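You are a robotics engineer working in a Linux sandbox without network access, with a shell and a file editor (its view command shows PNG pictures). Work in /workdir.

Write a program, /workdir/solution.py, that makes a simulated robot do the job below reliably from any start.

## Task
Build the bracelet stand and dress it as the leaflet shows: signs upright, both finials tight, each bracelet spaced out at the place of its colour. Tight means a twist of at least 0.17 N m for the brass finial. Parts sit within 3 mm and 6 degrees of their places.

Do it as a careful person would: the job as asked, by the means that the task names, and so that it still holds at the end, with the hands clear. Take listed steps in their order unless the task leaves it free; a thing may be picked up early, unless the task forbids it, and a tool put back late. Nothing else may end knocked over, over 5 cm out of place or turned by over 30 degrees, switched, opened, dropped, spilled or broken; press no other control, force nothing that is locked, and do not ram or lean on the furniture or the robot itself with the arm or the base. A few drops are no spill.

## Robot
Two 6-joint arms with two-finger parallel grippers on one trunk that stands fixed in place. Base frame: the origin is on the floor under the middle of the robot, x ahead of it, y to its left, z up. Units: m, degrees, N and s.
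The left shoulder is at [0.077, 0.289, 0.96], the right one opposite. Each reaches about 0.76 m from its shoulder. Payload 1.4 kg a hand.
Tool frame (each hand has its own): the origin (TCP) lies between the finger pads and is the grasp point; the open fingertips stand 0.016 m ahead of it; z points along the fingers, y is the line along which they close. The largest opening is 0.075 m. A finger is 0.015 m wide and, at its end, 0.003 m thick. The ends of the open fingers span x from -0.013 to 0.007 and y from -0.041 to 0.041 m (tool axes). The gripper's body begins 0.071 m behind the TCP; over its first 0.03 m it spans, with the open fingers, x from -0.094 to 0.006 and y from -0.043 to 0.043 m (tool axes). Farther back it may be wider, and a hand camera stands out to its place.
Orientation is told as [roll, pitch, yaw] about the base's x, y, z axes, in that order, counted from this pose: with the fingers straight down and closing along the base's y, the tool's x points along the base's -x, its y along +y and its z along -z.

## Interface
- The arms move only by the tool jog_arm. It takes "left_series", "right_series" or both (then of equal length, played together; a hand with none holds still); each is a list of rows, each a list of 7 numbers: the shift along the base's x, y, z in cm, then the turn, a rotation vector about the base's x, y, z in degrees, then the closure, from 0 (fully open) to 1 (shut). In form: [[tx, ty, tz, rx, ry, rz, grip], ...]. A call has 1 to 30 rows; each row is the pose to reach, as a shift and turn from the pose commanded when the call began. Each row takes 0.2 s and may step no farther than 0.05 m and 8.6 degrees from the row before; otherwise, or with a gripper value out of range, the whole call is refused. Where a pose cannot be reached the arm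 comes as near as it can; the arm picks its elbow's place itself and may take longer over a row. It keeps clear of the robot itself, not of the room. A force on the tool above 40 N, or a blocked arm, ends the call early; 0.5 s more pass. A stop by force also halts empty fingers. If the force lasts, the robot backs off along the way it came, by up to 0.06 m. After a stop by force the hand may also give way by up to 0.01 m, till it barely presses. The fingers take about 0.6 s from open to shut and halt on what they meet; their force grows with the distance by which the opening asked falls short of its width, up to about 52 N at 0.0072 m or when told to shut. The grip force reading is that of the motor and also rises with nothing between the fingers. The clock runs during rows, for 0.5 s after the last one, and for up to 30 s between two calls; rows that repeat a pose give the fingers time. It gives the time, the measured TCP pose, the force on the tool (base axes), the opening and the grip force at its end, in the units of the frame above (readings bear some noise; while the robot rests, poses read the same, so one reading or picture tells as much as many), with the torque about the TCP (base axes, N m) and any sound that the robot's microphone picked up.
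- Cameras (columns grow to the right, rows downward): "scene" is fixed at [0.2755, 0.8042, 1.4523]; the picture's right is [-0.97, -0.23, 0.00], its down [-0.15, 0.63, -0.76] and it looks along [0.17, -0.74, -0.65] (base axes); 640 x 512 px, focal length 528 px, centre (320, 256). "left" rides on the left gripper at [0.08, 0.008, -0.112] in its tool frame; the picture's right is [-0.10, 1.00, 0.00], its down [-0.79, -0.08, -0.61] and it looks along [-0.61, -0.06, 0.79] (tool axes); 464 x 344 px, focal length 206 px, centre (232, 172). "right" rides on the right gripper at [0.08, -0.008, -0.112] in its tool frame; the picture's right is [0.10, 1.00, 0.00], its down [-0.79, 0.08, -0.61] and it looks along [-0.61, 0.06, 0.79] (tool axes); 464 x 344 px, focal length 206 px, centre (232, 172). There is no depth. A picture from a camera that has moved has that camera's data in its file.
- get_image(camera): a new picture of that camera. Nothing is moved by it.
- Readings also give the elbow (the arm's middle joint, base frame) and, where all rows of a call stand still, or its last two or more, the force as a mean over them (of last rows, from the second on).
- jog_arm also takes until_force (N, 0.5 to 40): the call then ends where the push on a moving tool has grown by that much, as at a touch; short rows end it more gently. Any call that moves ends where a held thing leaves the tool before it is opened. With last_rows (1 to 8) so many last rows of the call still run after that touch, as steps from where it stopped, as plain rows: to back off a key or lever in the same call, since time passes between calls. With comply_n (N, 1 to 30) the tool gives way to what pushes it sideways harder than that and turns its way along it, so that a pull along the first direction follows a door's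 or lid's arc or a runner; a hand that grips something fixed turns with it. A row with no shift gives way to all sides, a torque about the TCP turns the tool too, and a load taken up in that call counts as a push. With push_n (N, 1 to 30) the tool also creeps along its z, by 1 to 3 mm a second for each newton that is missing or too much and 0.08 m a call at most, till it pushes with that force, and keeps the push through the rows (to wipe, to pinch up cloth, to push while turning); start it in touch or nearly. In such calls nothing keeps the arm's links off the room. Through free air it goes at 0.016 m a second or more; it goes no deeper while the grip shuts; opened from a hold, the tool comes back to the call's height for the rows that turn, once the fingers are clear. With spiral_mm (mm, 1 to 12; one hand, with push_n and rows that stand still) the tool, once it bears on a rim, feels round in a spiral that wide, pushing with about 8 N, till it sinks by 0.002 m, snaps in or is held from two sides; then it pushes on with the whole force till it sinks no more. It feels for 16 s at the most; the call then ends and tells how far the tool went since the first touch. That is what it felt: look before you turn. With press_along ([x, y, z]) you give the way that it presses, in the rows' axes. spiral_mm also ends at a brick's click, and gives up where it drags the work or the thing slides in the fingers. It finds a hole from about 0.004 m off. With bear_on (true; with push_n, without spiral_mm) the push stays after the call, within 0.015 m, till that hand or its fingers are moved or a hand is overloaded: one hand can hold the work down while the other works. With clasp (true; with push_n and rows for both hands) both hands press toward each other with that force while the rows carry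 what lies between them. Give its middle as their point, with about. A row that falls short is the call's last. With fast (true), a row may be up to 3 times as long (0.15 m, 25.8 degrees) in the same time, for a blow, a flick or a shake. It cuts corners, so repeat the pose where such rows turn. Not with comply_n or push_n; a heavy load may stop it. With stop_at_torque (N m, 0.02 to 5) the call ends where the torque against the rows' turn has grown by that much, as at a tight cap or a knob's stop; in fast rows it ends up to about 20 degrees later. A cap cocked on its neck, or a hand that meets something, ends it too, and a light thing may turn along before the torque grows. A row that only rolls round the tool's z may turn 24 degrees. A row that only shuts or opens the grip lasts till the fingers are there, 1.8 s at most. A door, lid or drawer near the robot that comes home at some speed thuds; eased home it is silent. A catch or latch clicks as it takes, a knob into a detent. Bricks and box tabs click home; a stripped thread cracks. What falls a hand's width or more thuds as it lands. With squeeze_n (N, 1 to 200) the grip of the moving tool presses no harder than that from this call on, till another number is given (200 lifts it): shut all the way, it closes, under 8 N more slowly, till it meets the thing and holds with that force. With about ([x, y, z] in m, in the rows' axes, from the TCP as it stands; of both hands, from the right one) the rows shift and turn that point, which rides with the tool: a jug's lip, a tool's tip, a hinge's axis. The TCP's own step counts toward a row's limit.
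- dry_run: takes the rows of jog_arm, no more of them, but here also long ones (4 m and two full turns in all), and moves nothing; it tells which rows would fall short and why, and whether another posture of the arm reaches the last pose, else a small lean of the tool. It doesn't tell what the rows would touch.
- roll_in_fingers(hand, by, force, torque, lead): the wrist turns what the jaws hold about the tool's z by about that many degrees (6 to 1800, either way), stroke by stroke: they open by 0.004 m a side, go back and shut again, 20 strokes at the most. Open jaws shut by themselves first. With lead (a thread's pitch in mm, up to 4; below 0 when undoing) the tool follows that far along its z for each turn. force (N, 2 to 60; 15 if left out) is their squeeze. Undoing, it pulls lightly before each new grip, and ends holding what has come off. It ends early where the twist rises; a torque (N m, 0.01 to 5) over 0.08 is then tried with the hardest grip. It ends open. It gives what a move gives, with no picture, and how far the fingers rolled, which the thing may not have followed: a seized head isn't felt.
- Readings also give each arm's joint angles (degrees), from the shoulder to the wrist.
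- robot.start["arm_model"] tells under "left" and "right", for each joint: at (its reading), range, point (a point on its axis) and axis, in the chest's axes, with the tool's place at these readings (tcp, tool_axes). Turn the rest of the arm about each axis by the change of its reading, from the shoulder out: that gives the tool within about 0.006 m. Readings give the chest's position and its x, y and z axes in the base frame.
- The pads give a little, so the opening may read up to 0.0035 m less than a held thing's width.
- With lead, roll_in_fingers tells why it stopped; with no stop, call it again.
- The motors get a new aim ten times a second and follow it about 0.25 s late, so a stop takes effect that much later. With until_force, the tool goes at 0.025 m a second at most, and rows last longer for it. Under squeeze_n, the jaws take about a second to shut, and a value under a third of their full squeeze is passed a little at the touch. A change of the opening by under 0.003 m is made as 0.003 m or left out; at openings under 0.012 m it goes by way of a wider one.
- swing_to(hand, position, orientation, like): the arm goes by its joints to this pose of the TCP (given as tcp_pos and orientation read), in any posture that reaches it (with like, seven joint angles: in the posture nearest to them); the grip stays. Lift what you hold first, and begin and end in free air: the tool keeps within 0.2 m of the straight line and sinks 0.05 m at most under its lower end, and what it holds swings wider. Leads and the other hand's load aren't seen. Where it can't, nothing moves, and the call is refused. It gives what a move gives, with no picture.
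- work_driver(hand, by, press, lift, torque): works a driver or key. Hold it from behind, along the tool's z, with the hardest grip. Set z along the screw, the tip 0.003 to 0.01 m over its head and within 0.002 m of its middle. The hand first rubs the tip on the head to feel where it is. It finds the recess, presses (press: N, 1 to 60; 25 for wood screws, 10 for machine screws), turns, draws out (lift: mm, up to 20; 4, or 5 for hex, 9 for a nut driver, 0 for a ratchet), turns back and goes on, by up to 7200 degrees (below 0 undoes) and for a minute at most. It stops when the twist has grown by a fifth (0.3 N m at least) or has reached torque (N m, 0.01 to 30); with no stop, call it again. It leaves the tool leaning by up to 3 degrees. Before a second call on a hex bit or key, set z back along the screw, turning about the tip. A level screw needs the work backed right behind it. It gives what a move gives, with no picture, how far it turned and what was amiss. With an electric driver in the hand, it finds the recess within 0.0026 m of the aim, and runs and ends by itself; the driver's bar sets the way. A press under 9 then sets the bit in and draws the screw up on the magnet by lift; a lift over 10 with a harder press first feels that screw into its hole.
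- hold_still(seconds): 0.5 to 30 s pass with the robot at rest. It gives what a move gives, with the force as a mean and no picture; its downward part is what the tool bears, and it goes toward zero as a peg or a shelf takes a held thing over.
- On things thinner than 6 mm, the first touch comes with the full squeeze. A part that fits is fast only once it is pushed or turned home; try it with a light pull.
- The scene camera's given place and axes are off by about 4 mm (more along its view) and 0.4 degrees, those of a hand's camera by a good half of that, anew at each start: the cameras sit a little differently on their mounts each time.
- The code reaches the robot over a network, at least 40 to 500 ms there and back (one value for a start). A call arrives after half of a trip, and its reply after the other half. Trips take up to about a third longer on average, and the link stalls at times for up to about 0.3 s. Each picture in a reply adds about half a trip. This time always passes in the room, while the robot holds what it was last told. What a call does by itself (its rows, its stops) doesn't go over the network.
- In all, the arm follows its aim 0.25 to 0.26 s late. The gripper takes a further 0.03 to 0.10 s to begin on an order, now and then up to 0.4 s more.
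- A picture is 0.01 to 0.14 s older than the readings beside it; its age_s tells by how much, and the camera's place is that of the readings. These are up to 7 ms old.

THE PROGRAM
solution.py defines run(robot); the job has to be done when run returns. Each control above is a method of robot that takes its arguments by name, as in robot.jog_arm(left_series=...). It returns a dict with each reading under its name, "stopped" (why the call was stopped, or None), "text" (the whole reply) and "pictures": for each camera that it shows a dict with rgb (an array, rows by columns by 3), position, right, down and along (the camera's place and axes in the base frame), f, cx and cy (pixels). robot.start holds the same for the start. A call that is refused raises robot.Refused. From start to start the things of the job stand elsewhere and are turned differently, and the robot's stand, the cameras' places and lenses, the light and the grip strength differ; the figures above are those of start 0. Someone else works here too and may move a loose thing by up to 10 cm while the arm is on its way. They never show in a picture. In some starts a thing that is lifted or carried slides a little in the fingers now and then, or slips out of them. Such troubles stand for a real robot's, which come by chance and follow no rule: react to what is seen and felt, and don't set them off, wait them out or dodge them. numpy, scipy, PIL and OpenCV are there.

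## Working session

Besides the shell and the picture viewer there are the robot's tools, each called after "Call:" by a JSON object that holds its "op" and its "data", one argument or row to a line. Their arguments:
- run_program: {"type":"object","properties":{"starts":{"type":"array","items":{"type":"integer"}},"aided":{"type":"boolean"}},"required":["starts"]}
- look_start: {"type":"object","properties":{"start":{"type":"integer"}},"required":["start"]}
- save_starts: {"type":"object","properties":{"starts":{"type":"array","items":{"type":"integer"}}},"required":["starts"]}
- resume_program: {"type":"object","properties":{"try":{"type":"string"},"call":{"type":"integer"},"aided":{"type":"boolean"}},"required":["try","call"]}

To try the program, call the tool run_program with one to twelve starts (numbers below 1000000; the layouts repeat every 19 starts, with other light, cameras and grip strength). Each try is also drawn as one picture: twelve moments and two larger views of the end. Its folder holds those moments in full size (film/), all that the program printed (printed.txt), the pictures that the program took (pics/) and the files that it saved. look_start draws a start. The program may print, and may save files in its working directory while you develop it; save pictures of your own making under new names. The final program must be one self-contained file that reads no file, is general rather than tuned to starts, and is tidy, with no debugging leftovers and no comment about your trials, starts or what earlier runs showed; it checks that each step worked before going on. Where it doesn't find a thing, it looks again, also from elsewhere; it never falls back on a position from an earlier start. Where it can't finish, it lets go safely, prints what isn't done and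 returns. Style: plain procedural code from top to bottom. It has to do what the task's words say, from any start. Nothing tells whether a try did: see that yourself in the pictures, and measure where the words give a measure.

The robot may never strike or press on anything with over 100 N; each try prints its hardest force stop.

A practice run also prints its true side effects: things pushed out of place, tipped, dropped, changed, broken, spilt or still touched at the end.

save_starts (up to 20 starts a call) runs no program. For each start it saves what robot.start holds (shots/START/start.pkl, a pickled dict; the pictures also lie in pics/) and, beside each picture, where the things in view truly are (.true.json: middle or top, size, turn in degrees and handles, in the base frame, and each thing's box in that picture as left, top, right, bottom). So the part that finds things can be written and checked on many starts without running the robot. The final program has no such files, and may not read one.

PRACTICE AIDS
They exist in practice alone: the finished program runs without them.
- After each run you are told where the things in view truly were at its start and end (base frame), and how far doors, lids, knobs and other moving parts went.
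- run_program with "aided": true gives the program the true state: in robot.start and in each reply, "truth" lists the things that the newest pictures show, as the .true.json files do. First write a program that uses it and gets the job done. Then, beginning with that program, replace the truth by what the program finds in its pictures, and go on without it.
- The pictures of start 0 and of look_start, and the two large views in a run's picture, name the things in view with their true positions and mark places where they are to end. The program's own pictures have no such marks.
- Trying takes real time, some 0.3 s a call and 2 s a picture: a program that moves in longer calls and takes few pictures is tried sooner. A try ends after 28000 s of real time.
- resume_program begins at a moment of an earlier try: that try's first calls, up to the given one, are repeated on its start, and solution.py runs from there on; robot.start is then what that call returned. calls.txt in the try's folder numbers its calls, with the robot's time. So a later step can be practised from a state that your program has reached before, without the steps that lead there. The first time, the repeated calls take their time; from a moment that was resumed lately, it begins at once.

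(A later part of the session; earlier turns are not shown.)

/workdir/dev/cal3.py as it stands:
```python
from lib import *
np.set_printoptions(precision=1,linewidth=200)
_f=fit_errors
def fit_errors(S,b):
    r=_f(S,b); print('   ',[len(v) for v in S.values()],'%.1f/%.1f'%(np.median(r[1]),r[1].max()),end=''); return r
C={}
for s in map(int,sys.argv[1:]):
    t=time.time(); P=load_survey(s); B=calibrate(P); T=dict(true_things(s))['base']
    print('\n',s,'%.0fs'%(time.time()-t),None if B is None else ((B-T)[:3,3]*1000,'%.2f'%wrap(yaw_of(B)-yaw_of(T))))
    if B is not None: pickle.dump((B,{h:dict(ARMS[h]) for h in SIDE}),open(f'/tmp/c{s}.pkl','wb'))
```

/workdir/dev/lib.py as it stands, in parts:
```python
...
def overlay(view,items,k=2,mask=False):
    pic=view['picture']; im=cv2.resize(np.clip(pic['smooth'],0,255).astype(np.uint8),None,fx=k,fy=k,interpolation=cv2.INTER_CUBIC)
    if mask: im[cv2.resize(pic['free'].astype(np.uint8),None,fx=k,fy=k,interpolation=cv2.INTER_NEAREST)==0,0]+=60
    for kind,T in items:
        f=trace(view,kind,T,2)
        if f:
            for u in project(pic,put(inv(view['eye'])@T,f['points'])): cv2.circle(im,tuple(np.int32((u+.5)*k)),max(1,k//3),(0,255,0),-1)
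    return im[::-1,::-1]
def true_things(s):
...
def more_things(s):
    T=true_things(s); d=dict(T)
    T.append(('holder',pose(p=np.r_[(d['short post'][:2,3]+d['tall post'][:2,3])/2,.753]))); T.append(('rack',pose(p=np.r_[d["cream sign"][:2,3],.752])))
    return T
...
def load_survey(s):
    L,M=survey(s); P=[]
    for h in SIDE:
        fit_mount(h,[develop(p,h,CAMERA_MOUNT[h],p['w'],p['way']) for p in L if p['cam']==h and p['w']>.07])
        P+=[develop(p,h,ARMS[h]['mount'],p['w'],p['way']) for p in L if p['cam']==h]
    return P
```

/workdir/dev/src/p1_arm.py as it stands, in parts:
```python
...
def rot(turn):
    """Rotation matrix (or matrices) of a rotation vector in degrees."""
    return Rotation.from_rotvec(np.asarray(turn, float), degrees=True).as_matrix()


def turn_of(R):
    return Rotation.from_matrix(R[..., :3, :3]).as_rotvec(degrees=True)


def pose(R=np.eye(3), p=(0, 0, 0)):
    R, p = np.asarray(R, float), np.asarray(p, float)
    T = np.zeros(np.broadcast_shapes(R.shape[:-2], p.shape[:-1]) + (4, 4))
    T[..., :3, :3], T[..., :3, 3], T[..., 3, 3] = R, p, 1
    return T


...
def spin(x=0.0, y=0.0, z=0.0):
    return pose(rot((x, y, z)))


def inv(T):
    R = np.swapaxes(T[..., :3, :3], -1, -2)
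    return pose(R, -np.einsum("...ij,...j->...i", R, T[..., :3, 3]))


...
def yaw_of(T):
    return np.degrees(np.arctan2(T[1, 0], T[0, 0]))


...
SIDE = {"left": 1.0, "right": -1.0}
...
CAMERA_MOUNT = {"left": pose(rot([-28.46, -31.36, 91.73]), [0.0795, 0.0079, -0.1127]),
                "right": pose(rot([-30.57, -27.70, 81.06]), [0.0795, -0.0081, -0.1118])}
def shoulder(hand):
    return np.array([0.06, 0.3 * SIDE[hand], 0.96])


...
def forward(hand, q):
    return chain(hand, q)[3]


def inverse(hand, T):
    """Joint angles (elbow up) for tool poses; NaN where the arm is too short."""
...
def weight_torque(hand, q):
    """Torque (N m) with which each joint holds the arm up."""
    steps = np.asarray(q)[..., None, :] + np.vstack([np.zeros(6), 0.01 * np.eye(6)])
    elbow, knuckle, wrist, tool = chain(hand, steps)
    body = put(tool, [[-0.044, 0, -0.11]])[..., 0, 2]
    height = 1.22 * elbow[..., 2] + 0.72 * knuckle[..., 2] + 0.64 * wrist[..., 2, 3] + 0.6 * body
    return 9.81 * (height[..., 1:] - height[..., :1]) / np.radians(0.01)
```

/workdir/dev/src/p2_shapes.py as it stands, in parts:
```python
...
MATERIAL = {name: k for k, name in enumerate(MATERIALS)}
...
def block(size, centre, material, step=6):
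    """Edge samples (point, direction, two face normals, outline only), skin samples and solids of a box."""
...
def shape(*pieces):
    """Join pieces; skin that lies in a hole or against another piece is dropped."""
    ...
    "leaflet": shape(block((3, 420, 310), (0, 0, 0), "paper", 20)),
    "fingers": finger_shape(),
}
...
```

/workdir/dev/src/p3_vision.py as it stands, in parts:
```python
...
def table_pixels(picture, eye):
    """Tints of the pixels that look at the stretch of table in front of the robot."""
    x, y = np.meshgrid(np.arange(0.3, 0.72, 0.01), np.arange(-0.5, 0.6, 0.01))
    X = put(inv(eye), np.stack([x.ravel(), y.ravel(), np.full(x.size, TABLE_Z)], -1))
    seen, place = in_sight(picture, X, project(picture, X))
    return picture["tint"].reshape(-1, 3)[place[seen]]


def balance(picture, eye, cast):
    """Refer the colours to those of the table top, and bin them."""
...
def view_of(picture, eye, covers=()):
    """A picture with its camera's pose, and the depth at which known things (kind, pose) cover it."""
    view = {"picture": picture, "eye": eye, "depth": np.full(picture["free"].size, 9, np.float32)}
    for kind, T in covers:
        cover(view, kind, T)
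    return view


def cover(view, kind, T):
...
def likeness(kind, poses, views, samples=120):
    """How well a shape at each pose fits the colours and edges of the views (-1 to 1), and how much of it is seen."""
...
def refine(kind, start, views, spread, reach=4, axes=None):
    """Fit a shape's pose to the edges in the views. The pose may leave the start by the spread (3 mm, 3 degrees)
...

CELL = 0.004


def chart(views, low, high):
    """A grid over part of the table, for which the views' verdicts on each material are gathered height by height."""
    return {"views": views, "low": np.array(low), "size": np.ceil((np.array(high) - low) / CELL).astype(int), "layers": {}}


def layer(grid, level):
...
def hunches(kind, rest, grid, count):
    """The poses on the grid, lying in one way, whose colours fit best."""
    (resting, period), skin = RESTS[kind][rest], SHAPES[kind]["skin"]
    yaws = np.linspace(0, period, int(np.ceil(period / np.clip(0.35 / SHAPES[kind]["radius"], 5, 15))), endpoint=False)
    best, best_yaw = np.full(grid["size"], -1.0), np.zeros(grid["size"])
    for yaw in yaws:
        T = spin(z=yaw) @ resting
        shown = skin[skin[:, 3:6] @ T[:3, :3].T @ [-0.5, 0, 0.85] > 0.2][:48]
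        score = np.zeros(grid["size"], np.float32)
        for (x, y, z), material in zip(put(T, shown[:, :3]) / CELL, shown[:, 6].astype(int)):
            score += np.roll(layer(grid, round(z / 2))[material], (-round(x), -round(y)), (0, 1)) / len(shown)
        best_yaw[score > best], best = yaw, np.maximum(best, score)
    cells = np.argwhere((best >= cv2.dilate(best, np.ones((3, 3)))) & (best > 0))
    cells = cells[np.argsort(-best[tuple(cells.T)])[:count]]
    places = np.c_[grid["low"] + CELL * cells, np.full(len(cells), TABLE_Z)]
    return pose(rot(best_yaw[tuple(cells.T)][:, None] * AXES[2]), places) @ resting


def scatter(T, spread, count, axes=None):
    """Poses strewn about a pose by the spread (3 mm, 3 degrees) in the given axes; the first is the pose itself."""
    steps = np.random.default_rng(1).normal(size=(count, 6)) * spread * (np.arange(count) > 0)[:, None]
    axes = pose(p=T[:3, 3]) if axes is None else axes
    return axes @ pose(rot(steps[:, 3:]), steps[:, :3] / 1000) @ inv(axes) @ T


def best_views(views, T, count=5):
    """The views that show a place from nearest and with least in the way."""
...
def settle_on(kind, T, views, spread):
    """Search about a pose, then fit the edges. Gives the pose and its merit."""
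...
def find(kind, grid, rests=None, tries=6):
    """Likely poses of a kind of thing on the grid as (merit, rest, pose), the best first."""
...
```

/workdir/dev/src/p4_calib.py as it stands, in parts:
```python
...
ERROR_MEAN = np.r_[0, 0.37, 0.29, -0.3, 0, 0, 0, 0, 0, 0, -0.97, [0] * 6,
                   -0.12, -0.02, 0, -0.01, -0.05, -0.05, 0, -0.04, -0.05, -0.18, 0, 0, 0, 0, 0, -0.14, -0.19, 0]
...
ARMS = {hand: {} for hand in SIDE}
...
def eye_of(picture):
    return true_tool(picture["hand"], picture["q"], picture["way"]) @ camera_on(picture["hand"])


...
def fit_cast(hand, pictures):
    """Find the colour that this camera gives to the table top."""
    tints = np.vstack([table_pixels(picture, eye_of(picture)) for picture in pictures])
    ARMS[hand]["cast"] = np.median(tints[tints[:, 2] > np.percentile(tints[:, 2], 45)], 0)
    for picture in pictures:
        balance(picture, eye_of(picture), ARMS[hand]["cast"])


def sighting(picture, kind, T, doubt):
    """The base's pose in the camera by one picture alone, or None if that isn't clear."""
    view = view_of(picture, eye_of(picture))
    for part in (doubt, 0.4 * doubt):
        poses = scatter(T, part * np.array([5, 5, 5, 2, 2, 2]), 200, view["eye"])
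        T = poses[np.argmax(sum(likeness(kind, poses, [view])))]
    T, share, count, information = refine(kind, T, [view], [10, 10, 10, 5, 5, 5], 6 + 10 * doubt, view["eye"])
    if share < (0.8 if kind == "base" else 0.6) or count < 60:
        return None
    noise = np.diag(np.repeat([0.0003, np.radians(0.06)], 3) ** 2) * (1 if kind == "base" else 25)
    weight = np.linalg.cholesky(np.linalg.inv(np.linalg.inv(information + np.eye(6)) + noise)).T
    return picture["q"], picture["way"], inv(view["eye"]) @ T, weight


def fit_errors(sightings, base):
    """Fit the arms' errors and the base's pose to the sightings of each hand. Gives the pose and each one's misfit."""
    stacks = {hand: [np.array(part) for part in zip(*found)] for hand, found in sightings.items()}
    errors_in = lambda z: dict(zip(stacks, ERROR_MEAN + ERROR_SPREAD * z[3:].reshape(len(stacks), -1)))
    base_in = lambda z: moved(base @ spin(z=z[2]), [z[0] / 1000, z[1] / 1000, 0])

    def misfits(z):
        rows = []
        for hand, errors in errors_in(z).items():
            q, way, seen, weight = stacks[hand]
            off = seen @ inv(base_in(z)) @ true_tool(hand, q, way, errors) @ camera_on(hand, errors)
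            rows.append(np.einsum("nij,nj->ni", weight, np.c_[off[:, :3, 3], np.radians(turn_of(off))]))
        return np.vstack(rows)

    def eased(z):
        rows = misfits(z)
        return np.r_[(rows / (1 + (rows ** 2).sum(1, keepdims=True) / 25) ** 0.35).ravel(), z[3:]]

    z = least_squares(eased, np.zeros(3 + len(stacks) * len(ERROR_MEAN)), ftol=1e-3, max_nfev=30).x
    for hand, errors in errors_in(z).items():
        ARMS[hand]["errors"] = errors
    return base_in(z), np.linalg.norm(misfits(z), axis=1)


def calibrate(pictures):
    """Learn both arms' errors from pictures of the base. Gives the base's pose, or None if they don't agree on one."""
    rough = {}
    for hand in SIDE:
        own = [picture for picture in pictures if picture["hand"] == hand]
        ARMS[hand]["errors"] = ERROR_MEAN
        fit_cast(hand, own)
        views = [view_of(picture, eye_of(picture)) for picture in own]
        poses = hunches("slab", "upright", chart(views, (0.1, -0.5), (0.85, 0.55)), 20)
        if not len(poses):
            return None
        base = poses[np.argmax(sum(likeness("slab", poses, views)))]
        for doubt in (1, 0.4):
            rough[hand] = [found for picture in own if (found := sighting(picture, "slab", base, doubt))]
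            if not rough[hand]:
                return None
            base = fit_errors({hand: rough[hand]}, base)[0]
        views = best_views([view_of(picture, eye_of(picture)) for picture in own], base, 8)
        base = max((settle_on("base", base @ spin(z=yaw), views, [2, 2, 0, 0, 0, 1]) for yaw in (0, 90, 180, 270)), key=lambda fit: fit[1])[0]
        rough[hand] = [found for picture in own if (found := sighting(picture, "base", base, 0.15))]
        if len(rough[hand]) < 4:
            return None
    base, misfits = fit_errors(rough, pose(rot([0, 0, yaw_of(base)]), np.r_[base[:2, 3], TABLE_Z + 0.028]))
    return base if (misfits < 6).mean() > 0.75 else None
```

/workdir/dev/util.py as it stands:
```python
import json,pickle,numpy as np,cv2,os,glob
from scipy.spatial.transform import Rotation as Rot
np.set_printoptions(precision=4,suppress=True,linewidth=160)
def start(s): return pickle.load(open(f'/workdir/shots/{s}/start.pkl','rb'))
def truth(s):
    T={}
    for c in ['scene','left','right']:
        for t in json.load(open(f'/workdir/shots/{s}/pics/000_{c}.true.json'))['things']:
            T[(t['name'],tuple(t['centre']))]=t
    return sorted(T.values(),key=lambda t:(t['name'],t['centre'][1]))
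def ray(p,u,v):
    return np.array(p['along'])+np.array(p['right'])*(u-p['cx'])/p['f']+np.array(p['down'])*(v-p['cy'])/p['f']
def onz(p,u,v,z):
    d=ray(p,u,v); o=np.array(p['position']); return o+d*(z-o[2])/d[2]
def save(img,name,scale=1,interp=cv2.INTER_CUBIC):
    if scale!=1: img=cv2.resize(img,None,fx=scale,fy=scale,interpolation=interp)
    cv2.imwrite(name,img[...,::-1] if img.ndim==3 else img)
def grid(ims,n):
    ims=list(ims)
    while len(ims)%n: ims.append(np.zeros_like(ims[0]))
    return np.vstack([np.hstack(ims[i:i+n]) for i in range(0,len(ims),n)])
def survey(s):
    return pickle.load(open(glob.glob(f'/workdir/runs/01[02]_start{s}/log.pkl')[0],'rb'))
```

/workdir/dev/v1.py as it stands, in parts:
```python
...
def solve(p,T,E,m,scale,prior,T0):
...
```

```bash
cd /workdir/dev && sed -i 's/^C={}/import lib; lib.fit_errors=fit_errors/' cal3.py && sed -i "s/'%.1f\/%.1f'%(np.median(r\[1\]),r\[1\].max()),end/'%.1f\/%.1f'%(np.median(r[1]),r[1].max()),r[0][:2,3]*1000,int(yaw_of(r[0])),end/" cal3.py && export OMP_NUM_THREADS=1 OPENBLAS_NUM_THREADS=1; python cal3.py 5 6 14 0 2>&1; python - <<'E'
from lib import *
for s in (5,6,14):
    P=load_survey(s)
    for h in SIDE:
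        own=[p for p in P if p['hand']==h]; ARMS[h]['errors']=ERROR_MEAN; fit_cast(h,own)
        V=[view_of(p,eye_of(p)) for p in own]; H=hunches('slab','upright',chart(V,(.1,-.5),(.85,.55)),20); sc=sum(likeness('slab',H,V))
        print(s,h,dict(true_things(s))['base'][:2,3],[(H[i][:2,3].round(3).tolist(),int(yaw_of(H[i])),round(sc[i],2)) for i in np.argsort(-sc)[:3]])
E
```

```text
 5 1s None
    [10] 1.6/8.8 [556.7  94.5] 86    [9] 1.4/2.1 [557.5  93. ] 86
 6 4s None
    [7] 5.6/10.1 [495.3 -55.1] 86    [7] 4.4/10.9 [489.6 -61.9] 85
 14 3s None
    [12] 3.0/5.3 [491.5 -20.1] 1    [15] 1.2/2.6 [491.6 -20.2] 0    [16] 1.2/1.7 [491.1 -22.4] 88    [16] 1.3/1.7 [491.2 -22.2] 88    [16, 16] 1.1/2.6 [492.4 -24. ] 0
 0 7s (array([-1.6,  0. ,  0. ]), '-0.55')
5 left [0.41  0.049] [([0.384, 0.08], 40, np.float64(1.19)), ([0.404, 0.088], 19, np.float64(0.84)), ([0.356, 0.068], 9, np.float64(0.78))]
5 right [0.41  0.049] [([0.444, 0.056], 40, np.float64(1.2)), ([0.448, 0.116], 70, np.float64(0.62)), ([0.34, 0.044], 85, np.float64(0.55))]
6 left [0.547 0.094] [([0.532, 0.1], 85, np.float64(1.39)), ([0.544, 0.1], 85, np.float64(1.25)), ([0.552, 0.12], 9, np.float64(0.9))]
6 right [0.547 0.094] [([0.516, 0.048], 85, np.float64(0.98)), ([0.508, 0.048], 85, np.float64(0.95)), ([0.524, 0.048], 85, np.float64(0.94))]
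14 left [ 0.462 -0.028] [([0.5, -0.06], 85, np.float64(1.33)), ([0.508, -0.048], 5, np.float64(1.29)), ([0.512, -0.04], 9, np.float64(1.16))]
14 right [ 0.462 -0.028] [([0.464, -0.04], 85, np.float64(1.39)), ([0.428, -0.04], 85, np.float64(1.05)), ([0.416, -0.04], 85, np.float64(0.92))]
```

```bash
cd /workdir/dev && python - <<'E'
p='src/p4_calib.py'; s=open(p).read()
a=s.index('def sighting('); b=s.index('def fit_errors(')
s=s[:a]+'''def slab_in(views, low, high):
    """Where the views show a slab like the base, or None."""
    poses = hunches("slab", "upright", chart(views, low, high), 20)
    return poses[np.argmax(sum(likeness("slab", poses, views)))] if len(poses) else None


def sighting(picture, kind, T, doubt):
    """The base's pose in the camera by one picture alone, or None if that isn't clear."""
    view = view_of(picture, eye_of(picture))
    for part in (doubt, 0.4 * doubt):
        poses = scatter(T, part * np.array([8, 8, 12, 2.5, 2.5, 2.5]), 200)
        T = poses[np.argmax(sum(likeness(kind, poses, [view])))]
    T, share, count, information = refine(kind, T, [view], [30, 30, 30, 5, 5, 5], 5 + 12 * doubt, view["eye"])
    if share < 0.8 or count < 60:
        return None
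    noise = np.diag(np.repeat([0.0003, np.radians(0.06)], 3) ** 2) * (1 if kind == "base" else 25)
    weight = np.linalg.cholesky(np.linalg.inv(np.linalg.inv(information + np.eye(6)) + noise)).T
    return picture["q"], picture["way"], inv(view["eye"]) @ T, weight


'''+s[b:]
a=s.index('def calibrate(')
s=s[:a]+'''def calibrate(pictures):
    """Learn both arms' errors from pictures of the base. Gives the base's pose, or None if they don't agree on one."""
    found = {}
    for hand in SIDE:
        own = [picture for picture in pictures if picture["hand"] == hand]
        ARMS[hand]["errors"] = ERROR_MEAN
        fit_cast(hand, own)
        base = slab_in([view_of(picture, eye_of(picture)) for picture in own], (0.1, -0.5), (0.85, 0.55))
        if base is None:
            return None
        guesses = [slab_in([view_of(picture, eye_of(picture))], base[:2, 3] - 0.24, base[:2, 3] + 0.24) for picture in own]
        guesses = [base if T is None else T @ spin(z=90 * round((yaw_of(base) - yaw_of(T)) / 90)) for T in guesses]
        for doubt in (1, 0.4):
            found[hand] = [seen for picture, T in zip(own, guesses) if (seen := sighting(picture, "slab", T, doubt))]
            if not found[hand]:
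                return None
            base = fit_errors({hand: found[hand]}, base)[0]
            guesses = [base] * len(own)
        views = best_views([view_of(picture, eye_of(picture)) for picture in own], base, 8)
        fits = [settle_on("base", base @ spin(z=yaw), views, [2, 2, 0, 0, 0, 1]) for yaw in (0, 90, 180, 270)]
        base = max(fits, key=lambda fit: fit[1])[0]
        found[hand] = [seen for picture in own if (seen := sighting(picture, "base", base, 0.15))]
        if len(found[hand]) < 4:
            return None
    base, misfits = fit_errors(found, pose(rot([0, 0, yaw_of(base)]), np.r_[base[:2, 3], TABLE_Z + 0.028]))
    return base if (misfits < 6).mean() > 0.75 else None
'''
open(p,'w').write(s)
E
sed -i "s/,r\[0\]\[:2,3\]\*1000,int(yaw_of(r\[0\])),end/,end/; s/print('\\\\n',s,/print(' |',s,/" cal3.py
export OMP_NUM_THREADS=1 OPENBLAS_NUM_THREADS=1; (python cal3.py 0 1 2 3 4 5 6 7 > /tmp/a.txt 2>&1 & python cal3.py 8 9 10 11 12 13 14 > /tmp/b.txt 2>&1; wait); cat /tmp/a.txt /tmp/b.txt | tr -s ' '
```

```text
 [13] 1.0/13.5 [16] 1.3/3.0 [16] 1.5/11.6 [16] 1.6/2.3 [16, 16] 1.5/3.9 | 0 8s (array([-1.2, 0.7, 0. ]), '-0.59')
 [9] 2.4/4.4 [13] 2.2/4.1 [15] 1.6/8.1 [16] 1.5/8.0 [16, 16] 1.5/5.3 | 1 8s (array([ 4.7, -3.6, 0. ]), '-0.11')
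 [12] 2.2/8.0 [13] 1.8/3.2 [14] 1.7/7.8 [15] 1.5/8.0 [16, 16] 1.5/2.7 | 2 8s (array([-3.1, -0.9, 0. ]), '-0.56')
 [10] 1.7/4.9 [11] 1.5/2.5 [7] 1.5/7.2 [11] 1.2/2.6 [13, 11] 0.9/4.0 | 3 6s (array([ 4.8, -2.7, 0. ]), '-0.03')
 [11] 1.6/17.6 [11] 2.1/4.2 [10] 1.5/4.0 [10] 1.1/2.9 [11, 11] 0.8/1.7 | 4 6s (array([-3.5, -0.2, 0. ]), '0.46')
 [3] 1.2/2.8 [5] 1.9/2.2 [7] 2.3/4.6 [7] 2.3/3.7 [11, 11] 1.6/6.6 | 5 6s (array([ 3. , -4.8, 0. ]), '-0.07')
 [8] 1.8/4.9 [9] 1.6/2.6 [5] 1.2/1.7 [9] 1.1/2.1 [12, 11] 0.9/2.5 | 6 6s (array([12.5, 4.9, 0. ]), '0.32')
 [5] 1.5/1.8 [7] 1.5/2.0 [10] 1.6/6.4 [10] 1.4/6.4 [11, 11] 0.9/3.1 | 7 6s (array([ 5., -7., 0.]), '-0.17')
 [11] 1.6/5.5 [11] 1.4/2.6 [7] 1.1/2.7 [10] 1.1/2.2 [11, 11] 0.8/2.6 | 8 7s (array([5.2, 1.9, 0. ]), '0.84')
 [3] 3.5/6.3 [3] 2.5/2.9 | 9 3s None
 [10] 1.2/2.9 [10] 1.1/2.5 [8] 1.4/10.0 [11] 1.3/5.8 [11, 11] 0.9/2.3 | 10 7s (array([ 7.3, -6.6, 0. ]), '-0.45')
 [8] 2.4/13.3 [9] 1.8/5.8 [7] 1.8/10.3 [7] 1.4/10.4 [12, 11] 1.0/2.6 | 11 6s (array([-9.4, 2.7, 0. ]), '0.30')
 [8] 2.3/4.7 [8] 3.0/3.9 [7] 1.8/2.0 [7] 1.7/2.3 [12, 8] 1.0/8.3 | 12 6s (array([-0.3, 1.9, 0. ]), '-0.35')
 [5] 2.5/7.2 [6] 2.5/7.7 [6] 1.5/2.0 [6] 1.2/1.8 [11, 11] 0.9/1.9 | 13 6s (array([1.3, 1.2, 0. ]), '0.39')
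 [5] 1.4/3.4 [10] 1.6/2.9 [10] 1.4/6.8 [10] 1.2/6.6 [11, 11] 1.0/1.8 | 14 6s (array([-9.2, 2. , 0. ]), '0.09')
```

```bash
cd /workdir/dev && python - <<'E'
p='src/p1_arm.py'; s=open(p).read()
s=s.replace('''def inv(T):''','''def nudge(step):
    """The pose of a shift (mm) and a turn (degrees) given as six numbers."""
    return pose(rot(step[..., 3:]), step[..., :3] / 1000)


def inv(T):''',1)
open(p,'w').write(s)
p='src/p3_vision.py'; s=open(p).read()
s=s.replace("axes @ pose(rot(steps[:, 3:]), steps[:, :3] / 1000) @ inv(axes) @ T","axes @ nudge(steps) @ inv(axes) @ T")
open(p,'w').write(s)
E
cat > src/p4_calib.py <<'E'


# ---------------------------------------------------------------- where the hands truly are

# An arm's errors (degrees and mm), row by row: joint zeros, its mount's shift and turn, its camera's shift and turn,
# and the joints' backlash, flex and play. Each has a usual value and a spread.
ERROR_MEAN = np.array([[0, 0.37, 0.29, -0.3, 0, 0], [0, 0, 0, 0, -0.97, 0], [0, 0, 0, 0, 0, 0],
                       [-0.12, -0.02, 0, -0.01, -0.05, -0.05], [0, -0.04, -0.05, -0.18, 0, 0], [0, 0, 0, -0.14, -0.19, 0]])
ERROR_SPREAD = np.array([[0.6, 0.6, 0.6, 2.5, 2, 3], [8, 5, 2.5, 0.3, 0.35, 0], [0.4, 0.4, 0.4, 0.3, 0.3, 0.3],
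                         [0.07] * 6, [0, 0.03, 0.03, 0.2, 0.2, 0], [0, 0, 0, 0.15, 0.15, 0]])
ARMS = {hand: {"errors": ERROR_MEAN, "mount": CAMERA_MOUNT[hand]} for hand in SIDE}


def joint_error(hand, q, way, errors):
    zeros, _, _, backlash, flex, play = errors
    torque = weight_torque(hand, q)
    return zeros + backlash * way + flex * torque + play * np.tanh(10 * torque)


def mount_error(hand, errors):
    return pose(p=shoulder(hand)) @ nudge(errors[1]) @ pose(p=-shoulder(hand))


def true_tool(hand, q, way=0.0, errors=None):
    """The pose of the tool at these joint readings, after the joints last moved this way."""
    errors = ARMS[hand]["errors"] if errors is None else errors
    return mount_error(hand, errors) @ forward(hand, q + joint_error(hand, q, way, errors))


def joints_for(hand, T, way=0.0):
    """The joint readings at which the tool truly has this pose; NaN where there are none."""
    errors = ARMS[hand]["errors"]
    q = inverse(hand, inv(mount_error(hand, errors)) @ T)
    return q - joint_error(hand, q - errors[0], way, errors)


def camera_on(hand, errors=None):
    errors = ARMS[hand]["errors"] if errors is None else errors
    return nudge(errors[2]) @ ARMS[hand]["mount"]


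def eye_of(picture, errors=None):
    return true_tool(picture["hand"], picture["q"], picture["way"], errors) @ camera_on(picture["hand"], errors)


def fit_mount(hand, pictures):
    """Find the camera's place on the gripper from pictures of the open fingers."""
    views = [view_of({**picture, "free": np.ones_like(picture["free"])}, CAMERA_MOUNT[hand]) for picture in pictures]
    fingers = refine("fingers", np.eye(4), views, [2.5, 2.5, 2.5, 0.02, 0.02, 0.02], 10)[0]
    ARMS[hand]["mount"] = inv(fingers) @ CAMERA_MOUNT[hand]


def fit_cast(hand, pictures):
    """Find the colour that this camera gives to the table top."""
    tints = np.vstack([table_pixels(picture, eye_of(picture)) for picture in pictures])
    ARMS[hand]["cast"] = np.median(tints[tints[:, 2] > np.percentile(tints[:, 2], 45)], 0)
    for picture in pictures:
        balance(picture, eye_of(picture), ARMS[hand]["cast"])


def rough_errors(hand, pictures):
    """Search for the joint zeros at which all pictures show the base in one place. Gives that pose, or None."""
    ARMS[hand]["errors"] = ERROR_MEAN
    fit_cast(hand, pictures)
    views = [view_of(picture, eye_of(picture)) for picture in pictures]
    poses = hunches("slab", "upright", chart(views, (0.1, -0.5), (0.85, 0.55)), 20)
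    if not len(poses):
        return None
    start = poses[np.argmax(sum(likeness("slab", poses, views)))]
    random, mean, spread = np.random.default_rng(2), np.zeros(12), np.eye(12)
    for _ in range(9):
        z = random.multivariate_normal(mean, spread, 250)
        errors = np.repeat(ERROR_MEAN[:, None], len(z), 1)
        errors[0] += z[:, :6] * ERROR_SPREAD[0]
        errors[1, :, :3] += z[:, 6:9] * ERROR_SPREAD[1, :3]
        poses = start @ nudge(np.c_[25 * z[:, 9:11], np.zeros((len(z), 3)), 5 * z[:, 11]])
        score = sum(sum(likeness("slab", view["eye"] @ inv(eye_of(view["picture"], errors)) @ poses, [view], 80)) for view in views)
        best = np.argsort(0.03 * (z[:, :9] ** 2).sum(1) - score)[:30]
        mean, spread = z[best].mean(0), 0.75 * np.cov(z[best].T) + 0.25 * spread
    ARMS[hand]["errors"] = errors[:, best].mean(1)
    return poses[best[0]]


def sighting(picture, kind, T, reach):
    """The base's pose in the camera by one picture alone, or None if that isn't clear."""
    view = view_of(picture, eye_of(picture))
    T, share, count, information = refine(kind, T, [view], [10, 10, 10, 3, 3, 3], reach, view["eye"])
    if share < 0.8 or count < 60:
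        return None
    noise = np.diag(np.repeat([0.0003, np.radians(0.06)], 3) ** 2) * (1 if kind == "base" else 25)
    weight = np.linalg.cholesky(np.linalg.inv(np.linalg.inv(information + np.eye(6)) + noise)).T
    return picture["q"], picture["way"], inv(view["eye"]) @ T, weight


def fit_errors(sightings, base):
    """Fit the arms' errors and the base's pose to the sightings of each hand. Gives the pose and each one's misfit."""
    stacks = {hand: [np.array(part) for part in zip(*found)] for hand, found in sightings.items()}
    errors_in = lambda z: zip(stacks, ERROR_MEAN + ERROR_SPREAD * z[3:].reshape(-1, 6, 6))
    base_in = lambda z: base @ nudge(np.array([z[0], z[1], 0, 0, 0, z[2]]))

    def misfits(z):
        rows = []
        for hand, errors in errors_in(z):
            q, way, seen, weight = stacks[hand]
            off = seen @ inv(base_in(z)) @ true_tool(hand, q, way, errors) @ camera_on(hand, errors)
            rows.append(np.einsum("nij,nj->ni", weight, np.c_[off[:, :3, 3], np.radians(turn_of(off))]))
        return np.vstack(rows)

    def eased(z):
        rows = misfits(z)
        return np.r_[(rows / (1 + (rows ** 2).sum(1, keepdims=True) / 25) ** 0.35).ravel(), z[3:]]

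    start = [(ARMS[hand]["errors"] - ERROR_MEAN).ravel() / np.maximum(ERROR_SPREAD.ravel(), 1e-6) for hand in stacks]
    z = least_squares(eased, np.concatenate([np.zeros(3)] + start), ftol=1e-3, max_nfev=30).x
    for hand, errors in errors_in(z):
        ARMS[hand]["errors"] = errors
    return base_in(z), np.linalg.norm(misfits(z), axis=1)


def calibrate(pictures):
    """Learn both arms' errors from pictures of the base. Gives the base's pose, or None if they don't agree on one."""
    found = {}
    for hand in SIDE:
        own = [picture for picture in pictures if picture["hand"] == hand]
        base = rough_errors(hand, own)
        if base is None:
            return None
        for kind, reach in (("slab", 8), ("slab", 5), ("base", 4), ("base", 3)):
            if kind == "base":
                views = best_views([view_of(picture, eye_of(picture)) for picture in own], base, 8)
                fits = [settle_on("base", base @ spin(z=yaw), views, [2, 2, 0, 0, 0, 1]) for yaw in (0, 90, 180, 270)]
                base = max(fits, key=lambda fit: fit[1])[0]
            found[hand] = [seen for picture in own if (seen := sighting(picture, kind, base, reach))]
            if len(found[hand]) < 3:
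                return None
            base = fit_errors({hand: found[hand]}, pose(rot([0, 0, yaw_of(base)]), np.r_[base[:2, 3], TABLE_Z + 0.028]))[0]
    base, misfits = fit_errors(found, base)
    return base if (misfits < 6).sum() > 0.5 * len(pictures) else None
E
export OMP_NUM_THREADS=1 OPENBLAS_NUM_THREADS=1; (python cal3.py 0 1 2 3 4 5 6 7 > /tmp/a.txt 2>&1 & python cal3.py 8 9 10 11 12 13 14 > /tmp/b.txt 2>&1; wait); cat /tmp/a.txt /tmp/b.txt | tr -s ' '
```

```text
 [15] 1.4/2.8 [16] 1.0/2.6 [16] 1.0/2.5 [16] 1.0/2.6 [16] 1.2/1.8 [16] 1.4/1.7 [16] 1.2/2.6 [16] 1.2/2.5 [16, 16] 1.1/2.6 | 0 8s (array([-1.6, 0. , 0. ]), '-0.54')
 [12] 1.9/3.7 [13] 2.0/3.9 [14] 1.7/5.1 [16] 1.3/5.3 [16] 1.3/2.3 [16] 1.3/2.2 [16] 1.5/2.0 [16] 1.5/2.0 [16, 16] 1.4/5.2 | 1 8s (array([ 4.7, -3.5, 0. ]), '-0.09')
 [13] 2.0/2.4 [13] 1.6/2.6 [16] 1.4/2.2 [16] 1.4/2.2 [15] 1.1/2.2 [15] 1.3/2.1 [16] 1.5/2.7 [16] 1.5/2.7 [16, 16] 1.5/2.7 | 2 8s (array([-3.1, -0.9, 0. ]), '-0.55')
 [10] 1.4/2.3 [11] 1.3/2.3 [13] 0.9/4.0 [13] 0.9/4.0 [11] 0.9/1.8 [11] 0.6/1.6 [11] 0.8/1.1 [11] 0.8/1.2 [13, 11] 0.8/4.0 | 3 6s (array([ 4.8, -2.7, 0. ]), '-0.04')
 [7] 1.0/1.8 [7] 1.1/1.8 [11] 0.8/1.2 [11] 0.8/1.1 [10] 1.3/2.3 [10] 1.0/2.6 [11] 0.8/1.7 [11] 0.9/1.6 [11, 11] 0.8/1.6 | 4 6s (array([-3.6, -0.2, 0. ]), '0.46')
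 [5] 1.7/2.0 [6] 1.6/2.0 [10] 0.8/1.4 [11] 0.8/1.4 [7] 1.3/3.4 [8] 1.2/3.4 [10] 1.2/2.1 [9] 1.1/2.0 [11, 9] 1.0/2.1 | 5 6s (array([ 2.7, -3.5, 0. ]), '-0.06')
 [9] 1.3/2.1 [9] 1.4/2.0 [12] 0.7/2.5 [12] 0.7/2.5 [9] 1.0/1.6 [9] 1.0/1.6 [11] 1.0/1.6 [11] 1.0/1.6 [12, 11] 0.8/2.5 | 6 6s (array([12.5, 4.9, 0. ]), '0.33')
 [7] 1.3/1.9 [7] 1.3/1.9 [11] 0.8/1.1 [11] 0.8/1.1 [9] 0.8/2.2 [9] 0.9/2.2 [11] 0.8/3.1 [11] 0.7/3.1 [11, 11] 0.8/3.1 | 7 6s (array([ 5., -7., 0.]), '-0.17')
 [11] 1.3/2.6 [11] 1.2/2.5 [11] 0.8/1.1 [11] 0.8/1.1 [10] 0.9/1.8 [10] 0.9/1.6 [11] 0.7/2.5 [11] 0.7/2.6 [11, 11] 0.8/2.6 | 8 7s (array([5.2, 1.9, 0. ]), '0.84')
 [5] 2.2/4.1 [4] 1.5/2.0 [5] 0.6/0.7 [6] 0.8/0.8 [4] 1.9/4.6 [4] 2.0/4.4 [5] 0.6/0.7 [5] 0.5/0.7 [6, 5] 0.7/0.9 | 9 6s None
 [10] 1.3/2.5 [10] 1.2/2.5 [11] 0.8/2.3 [11] 0.9/2.3 [10] 0.9/2.4 [10] 0.9/2.4 [11] 1.1/1.9 [11] 1.1/1.9 [11, 11] 0.9/2.3 | 10 7s (array([ 7.3, -6.6, 0. ]), '-0.45')
 [10] 1.3/2.3 [9] 1.0/2.6 [12] 0.9/1.3 [12] 0.9/1.3 [7] 1.2/1.8 [7] 1.1/1.8 [11] 0.8/2.4 [11] 0.8/2.4 [12, 11] 0.9/2.5 | 11 7s (array([-9.4, 2.7, 0. ]), '0.29')
 [8] 2.5/5.4 [6] 1.8/3.0 [12] 0.8/2.6 [12] 0.8/2.5 [7] 1.4/2.0 [7] 1.4/2.0 [8] 0.9/1.5 [8] 0.9/1.5 [12, 8] 0.8/2.5 | 12 6s (array([-0.3, 1.8, 0. ]), '-0.37')
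 [6] 1.8/7.6 [6] 1.7/2.1 [11] 1.1/1.9 [11] 1.0/1.9 [6] 1.0/1.8 [6] 1.1/1.5 [10] 0.7/1.5 [11] 0.7/1.5 [11, 11] 0.9/1.9 | 13 6s (array([1.3, 1.2, 0. ]), '0.39')
 [10] 1.4/3.0 [10] 1.4/3.3 [11] 1.1/1.7 [11] 1.1/1.7 [9] 0.9/2.0 [10] 1.1/2.3 [11] 0.8/1.3 [11] 0.9/1.2 [11, 11] 1.0/1.7 | 14 7s (array([-9.2, 2. , 0. ]), '0.09')
```

```bash
cd /workdir/dev && python - <<'E'
p='src/p4_calib.py'; s=open(p).read()
s=s.replace("return base if (misfits < 6).sum() > 0.5 * len(pictures) else None","return base if (misfits < 6).mean() > 0.8 else None").replace("if len(found[hand]) < 3:","if len(found[hand]) < 4:")
open(p,'w').write(s)
p='src/p3_vision.py'; s=open(p).read()
s=s.replace('''    cells = cells[np.argsort(-best[tuple(cells.T)])[:count]]
''','''    cells = cells[np.argsort(-best[tuple(cells.T)])]
    cells = cells[on_table(grid["low"] + CELL * cells, 0.0)][:count]
''')
s=s.replace('''CELL = 0.004

''','''CELL = 0.004
TABLE = np.array([[0.1, -0.8], [1.0, 0.8]])


def on_table(points, margin):
    return ((points[..., :2] >= TABLE[0] + margin) & (points[..., :2] <= TABLE[1] - margin)).all(-1)

''')
s+='''

def find_table(grid):
    """Note the stretch that the table top covers."""
    bare = cv2.morphologyEx((layer(grid, 0)[MATERIAL["table"]] > 0.15).astype(np.uint8), cv2.MORPH_OPEN, np.ones((3, 3)))
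    x, y = [grid["low"][k] + CELL * np.arange(grid["size"][k]) for k in (0, 1)]
    near = x[np.argmax(bare[:, np.abs(y) < 0.55].mean(1) > 0.35)]
    across = y[bare[(x > near) & (x < near + 0.4)].mean(0) > 0.5]
    TABLE[:] = [[near, across.min(initial=-0.5)], [near + 0.65, across.max(initial=0.5)]]
'''
open(p,'w').write(s)
p='src/p2_shapes.py'; s=open(p).read()
s=s.replace('''    "fingers": finger''','''    "trunk": shape(block((400, 850, 50), (-36, 0, 872), "black", 50)),
    "fingers": finger''')
open(p,'w').write(s)
E
cat >> lib.py <<'E'
def cal_views(s):
    """views by the program's own calibration, and the pose that takes truth into that frame"""
    P=load_survey(s)
    if not os.path.exists(f'/tmp/c{s}.pkl'):
        B=calibrate(P); pickle.dump((B,{h:dict(ARMS[h]) for h in SIDE}),open(f'/tmp/c{s}.pkl','wb'))
    B,A=pickle.load(open(f'/tmp/c{s}.pkl','rb'))
    for h in SIDE: ARMS[h].update(A[h]); fit_cast(h,[p for p in P if p['hand']==h])
    return [view_of(p,eye_of(p),[('trunk',np.eye(4))]) for p in P],B,B@inv(dict(true_things(s))['base'])
E
cat > det1.py <<'E'
from lib import *
np.set_printoptions(precision=3)
for s in map(int,sys.argv[1:]):
    TABLE[:]=[[.1,-.8],[1,.8]]
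    V,B,F2=cal_views(s); TT=[(k,F2@T) for k,T in more_things(s)]; G=chart(V,(.1,-.8),(1,.8)); find_table(G); print('start',s,TABLE.ravel(),dict(TT)['tall post'][0,3]-.31)
    for v in V: cover(v,'base',B)
    for kind,rests,n in (('leaflet',None,1),('bar',['upright'],2),('tall post',['upright'],1),('short post',['upright'],1),('red sign',['upright'],1),('black sign',['upright'],1),('bracelet',None,8),('tray',None,2),('collar',None,2),('finial',['upright'],2)):
        G=chart(V,TABLE[0]-.05,TABLE[1]); t=time.time(); F=find(kind,G,rests,n+3); o=''
        for m,r,T in F[:n+2]:
            d=[np.linalg.norm(P[:3,3]-T[:3,3]) for k,P in TT if k==kind]
            o+=' %.2f%s(%d,%d%s)'%(m,r[0],T[0,3]*1000,T[1,3]*1000,' e%.0f'%(1000*min(d)) if d and min(d)<.03 else '')
        print(' ',kind,'%.1fs'%(time.time()-t),o)
        for m,r,T in F[:n]:
            if kind!='tray':
                for v in V: cover(v,kind,T)
E
export OMP_NUM_THREADS=1 OPENBLAS_NUM_THREADS=1; (python det1.py 0 > /tmp/a.txt 2>&1 & python det1.py 9 > /tmp/b.txt 2>&1; wait); cat /tmp/a.txt /tmp/b.txt | tr -s ' '
```

```text
start 0 [ 0.288 -0.696 0.938 0.596] 0.29565668076037116
 leaflet 3.1s 0.39u(918,-75) 0.36u(929,-13) 0.35u(913,-93)
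 bar 1.2s 0.76u(490,330 e1) 0.73u(500,-279 e3)
 tall post 4.1s 0.58u(607,209 e5)
 short post 2.8s 0.34u(607,150 e5) 0.32u(610,210) 0.19u(484,-274)
 red sign 1.4s 0.63u(568,-295 e3)
 black sign 1.5s 0.41u(328,601) 0.37u(410,598) 0.36u(306,598)
 bracelet 2.7s 0.68l(376,412 e2) 0.67l(375,-189 e2) 0.66l(306,161 e1) 0.62u(396,-387 e5) 0.61l(451,-93) 0.60u(384,226 e2) 0.58l(296,-470) 0.57l(496,-93) 0.53l(309,-293) 0.47l(420,-80)
 tray 0.9s 0.37u(376,250) 0.36u(389,-314) 0.31u(387,295) 0.31u(387,262)
 collar 0.6s 0.70u(348,79 e1) 0.66u(733,277 e3) 0.38u(488,-100) 0.30u(497,356)
 finial 0.7s 0.73u(522,-437) 0.69u(730,-308) 0.45u(489,-281) 0.44u(735,268)
Traceback (most recent call last):
 File "/workdir/dev/det1.py", line 5, in <module>
 V,B,F2=cal_views(s); TT=[(k,F2@T) for k,T in more_things(s)]; G=chart(V,(.1,-.8),(1,.8)); find_table(G); print('start',s,TABLE.ravel(),dict(TT)['tall post'][0,3]-.31)
 ~~~~~~~~~^^^
 File "/workdir/dev/lib.py", line 58, in cal_views
 for h in SIDE: ARMS[h].update(A[h]); fit_cast(h,[p for p in P if p['hand']==h])
 ~~~~~~~~^^^^^^^^^^^^^^^^^^^^^^^^^^^^^^^^^^
 File "/workdir/dev/src/p4_calib.py", line 55, in fit_cast
 tints = np.vstack([table_pixels(picture, eye_of(picture)) for picture in pictures])
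 ~~~~~~^^^^^^^^^
 File "/workdir/dev/src/p4_calib.py", line 43, in eye_of
 return true_tool(picture["hand"], picture["q"], picture["way"], errors) @ camera_on(picture["hand"], errors)
 ~~~~~~~~~^^^^^^^^^^^^^^^^^^^^^^^^^^^^^^^^^^^^^^^^^^^^^^^^^^^^^^^
 File "/workdir/dev/src/p4_calib.py", line 27, in true_tool
 return mount_error(hand, errors) @ forward(hand, q + joint_error(hand, q, way, errors))
 ~~~~~~~~~~~^^^^^^^^^^^^^^
 File "/workdir/dev/src/p4_calib.py", line 21, in mount_error
 return pose(p=shoulder(hand)) @ nudge(errors[1]) @ pose(p=-shoulder(hand))
 ~~~~~^^^^^^^^^^^
 File "/workdir/dev/src/p1_arm.py", line 29, in nudge
 return pose(rot(step[..., 3:]), step[..., :3] / 1000)
 ~~~~^^^^^^^^^
IndexError: invalid index to scalar variable.
```

```bash
cd /workdir/dev && rm /tmp/c9.pkl && cat > look1.py <<'E'
from lib import *
s=int(sys.argv[1]); V,B,F2=cal_views(s); TT=[(k,F2@T) for k,T in more_things(s)]
idx=list(map(int,sys.argv[2:]))
save(grid([overlay(V[i],[],2)[::1] for i in idx],2),'/tmp/o.png')
E
python look1.py 0 0 6 18 21 && python -c "
import sys; sys.path.insert(0,'.')
from lib import *
cal_views(9)
for s in range(3):
  for t in truth(s):
    if 'leaf' in t['name'] or 'tray' in t['name']: print(t)
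"; cat colours.py
```

```text
from lib import *
np.set_printoptions(precision=2,linewidth=200)
def solids(T):
    return np.concatenate([P@SHAPES[k]['frames'] for k,P in T]),np.concatenate([SHAPES[k]['cores'] for k,P in T])
def samples(v,k,P,F,C):
    sk=SHAPES[k]['skin'][:400]; W=put(P,sk[:,:3]); X=put(inv(v['eye']),W); seen,place=in_sight(v['picture'],X,project(v['picture'],X))
    face=-(unit(W-v['eye'][:3,3])*(sk[:,3:6]@P[:3,:3].T)).sum(1); ok=seen&(face>.4)&(np.linalg.norm(X,axis=1)<.6)
    ok[ok]=~blocked(v['eye'][:3,3],W[ok],F,C)
    return v['picture']['tint'].reshape(-1,3)[place[ok]],sk[ok,6].astype(int)
if __name__=='__main__':
  A={}
  for s in range(15):
    V=true_views(s); T=more_things(s); F,C=solids(T)
    for v in V:
        t=table_pixels(v['picture'],v['eye']); A.setdefault(('-','table'),[]).append(t[np.abs(t[:,:2]).max(1)<.15][::10])
        for k,P in T:
            t,m=samples(v,k,P,F,C)
            for j in set(m): A.setdefault((k,list(MATERIALS)[j]),[]).append(t[m==j])
  for k,a in sorted(A.items()):
    a=np.vstack(a); p=np.percentile(a,[16,50,84],axis=0); print(k,len(a),'med',p[1],'sd',(p[2]-p[0])/2)
    for lo,hi in((-3,-1.5),(-1.5,-.8),(-.8,-.3),(-.3,1)):
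        b=a[(a[:,2]>lo)&(a[:,2]<hi)]
        if len(b)>.08*len(a) and k[1] in('table','walnut','oak','brass','velvet') and k[0]!='short post': p=np.percentile(b,[16,50,84],axis=0); print('      ',lo,'%.2f'%(len(b)/len(a)),p[1],(p[2]-p[0])/2)
```

View /tmp/o.png

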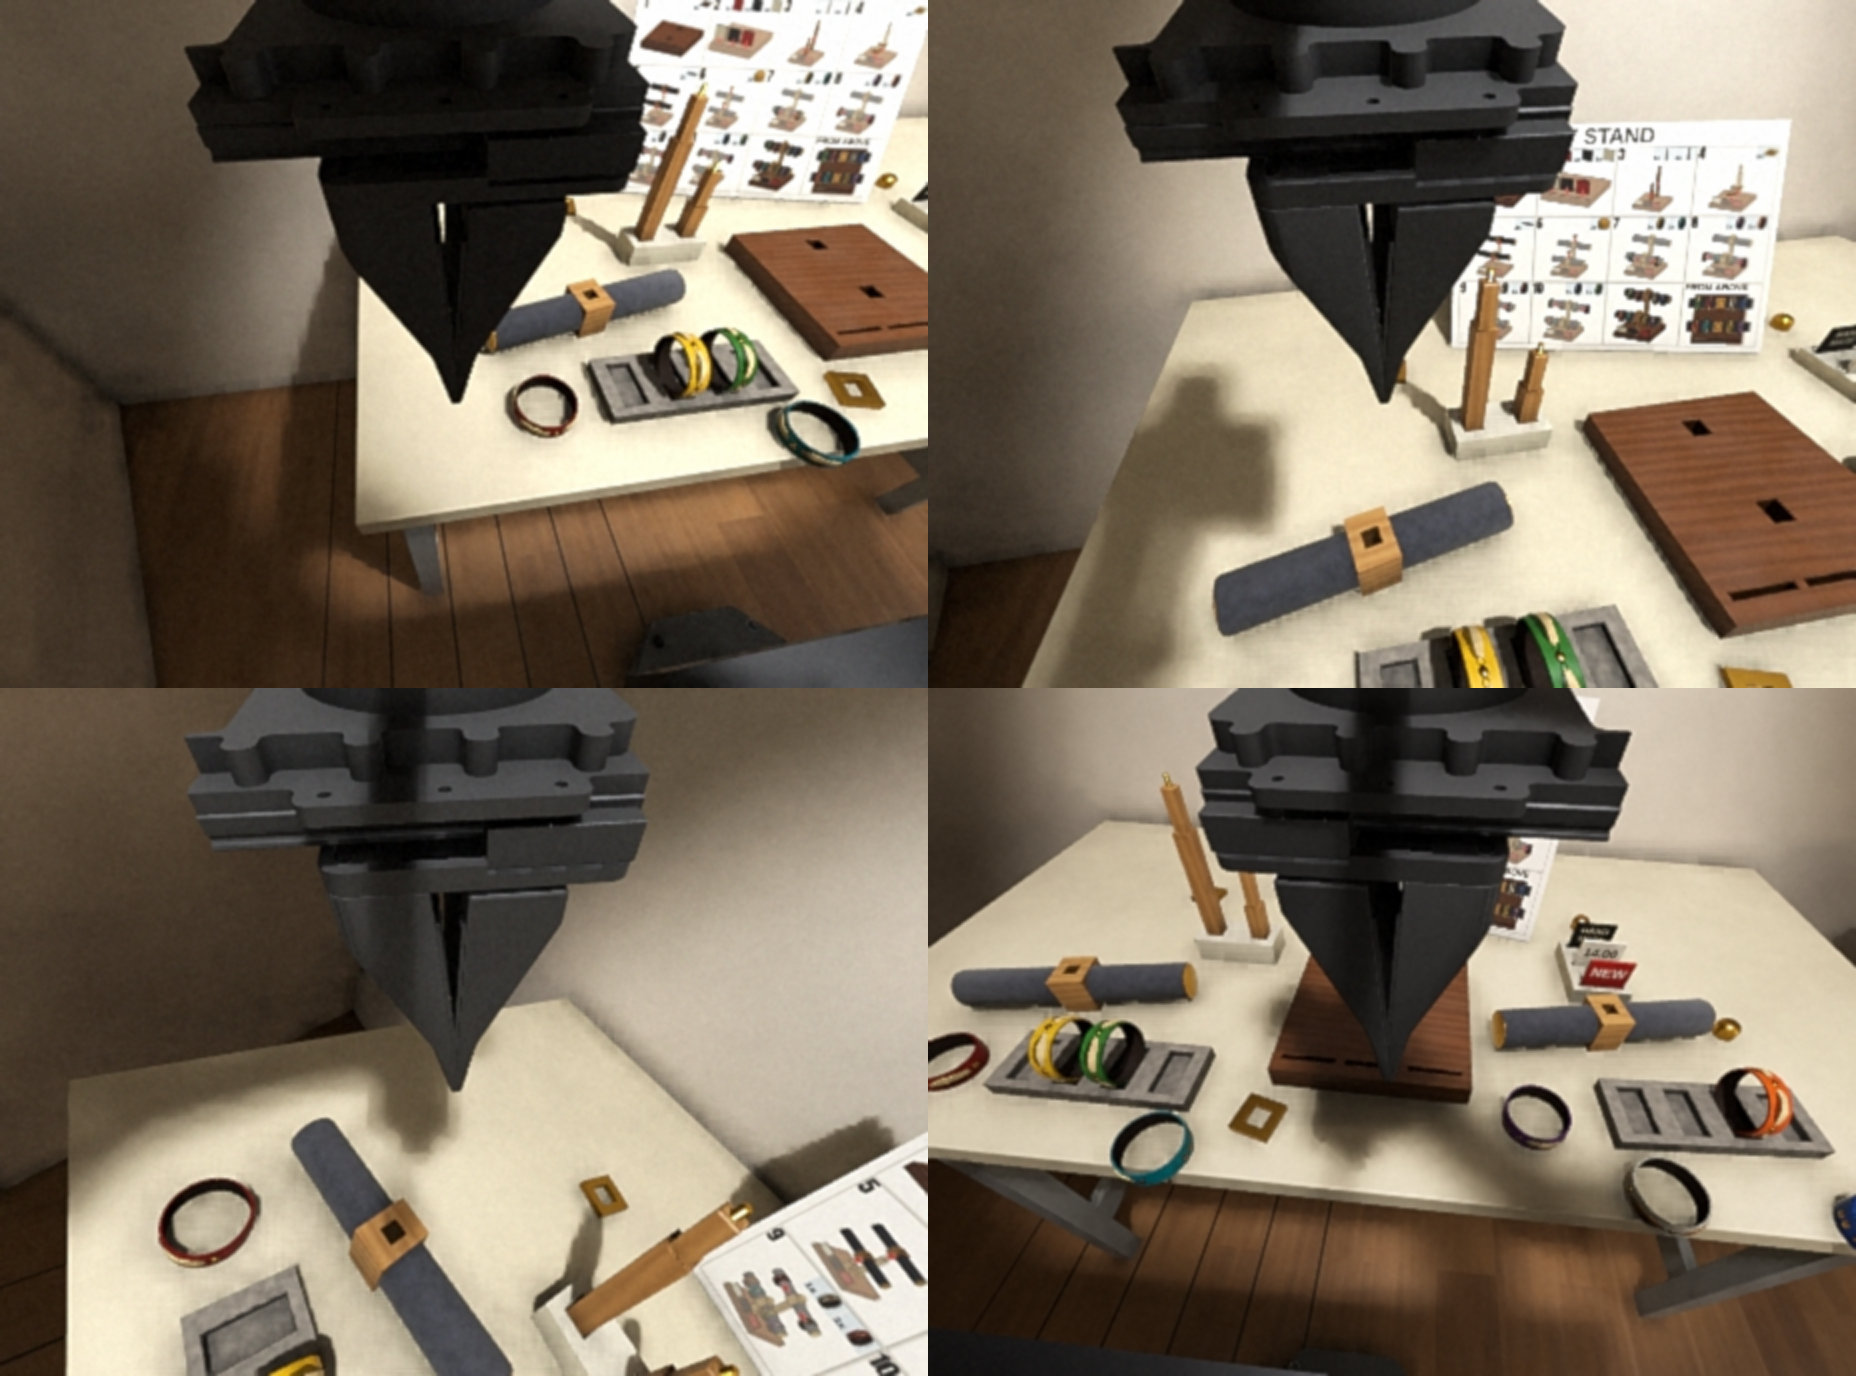

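```bash
cd /workdir/dev && cat > fr.py <<'E'
from lib import *
np.set_printoptions(precision=2,linewidth=200)
D=[]
for s in range(3,15):
    L,M=survey(s)
    for h in SIDE:
        m=[x for x in M if x['h']==h and x['tag']=='']
        g=lambda k: np.array([x[k] for x in m])
        D.append((g('goal')-g('q0'),g('goal')+g('lead')-g('q'),g('tau'),g('goal'),h))
def feat(d,tau): s=np.sign(d); return np.stack([s,s*np.abs(tau),np.ones_like(s),tau],-1)
for j in range(6):
    X=[feat(d[:,j],t[:,j])[np.abs(d[:,j])>1.5] for d,y,t,g,h in D]; Y=[y[np.abs(d[:,j])>1.5,j] for d,y,t,g,h in D]
    c=np.linalg.solve(np.vstack(X).T@np.vstack(X)+1e-3*np.eye(4),np.vstack(X).T@np.concatenate(Y)); r0=np.concatenate([y-x@c for x,y in zip(X,Y)])
    o=''
    for sd in ([.1,0,0,0],[.15,0,.1,0],[.15,.02,.15,.03],[.15,.1,.15,.2]):
        e=[]
        for x,y in zip(X,Y):
            K=(x*np.square(sd))@x.T+.12**2*np.eye(len(x)); Ki=np.linalg.inv(K); e+=list(Ki@(y-x@c)/np.diag(Ki))
        o+=' %.3f'%np.std(e)
    print(j,c,'tau %.2f..%.2f'%(np.vstack(X)[:,3].min(),np.vstack(X)[:,3].max()),'fleet %.3f'%r0.std(),'online',o)
E
python fr.py
```

```text
0 [ 0.51  0.   -0.01  0.  ] tau 0.00..0.00 fleet 0.111 online  0.109 0.115 0.116 0.116
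1 [0.56 0.1  0.17 0.06] tau -10.17..-3.48 fleet 0.176 online  0.180 0.187 0.198 0.204
2 [-0.43  0.27  0.34  0.09] tau -5.40..-4.83 fleet 0.281 online  0.276 0.292 0.294 0.295
3 [0.66 0.39 0.12 0.27] tau -0.67..-0.03 fleet 0.256 online  0.266 0.267 0.269 0.274
4 [ 0.81 -0.29 -0.02  1.84] tau -0.12..0.12 fleet 0.143 online  0.123 0.126 0.127 0.127
5 [ 0.82 -0.   -0.01  0.  ] tau -0.00..0.00 fleet 0.176 online  0.154 0.159 0.160 0.160
```

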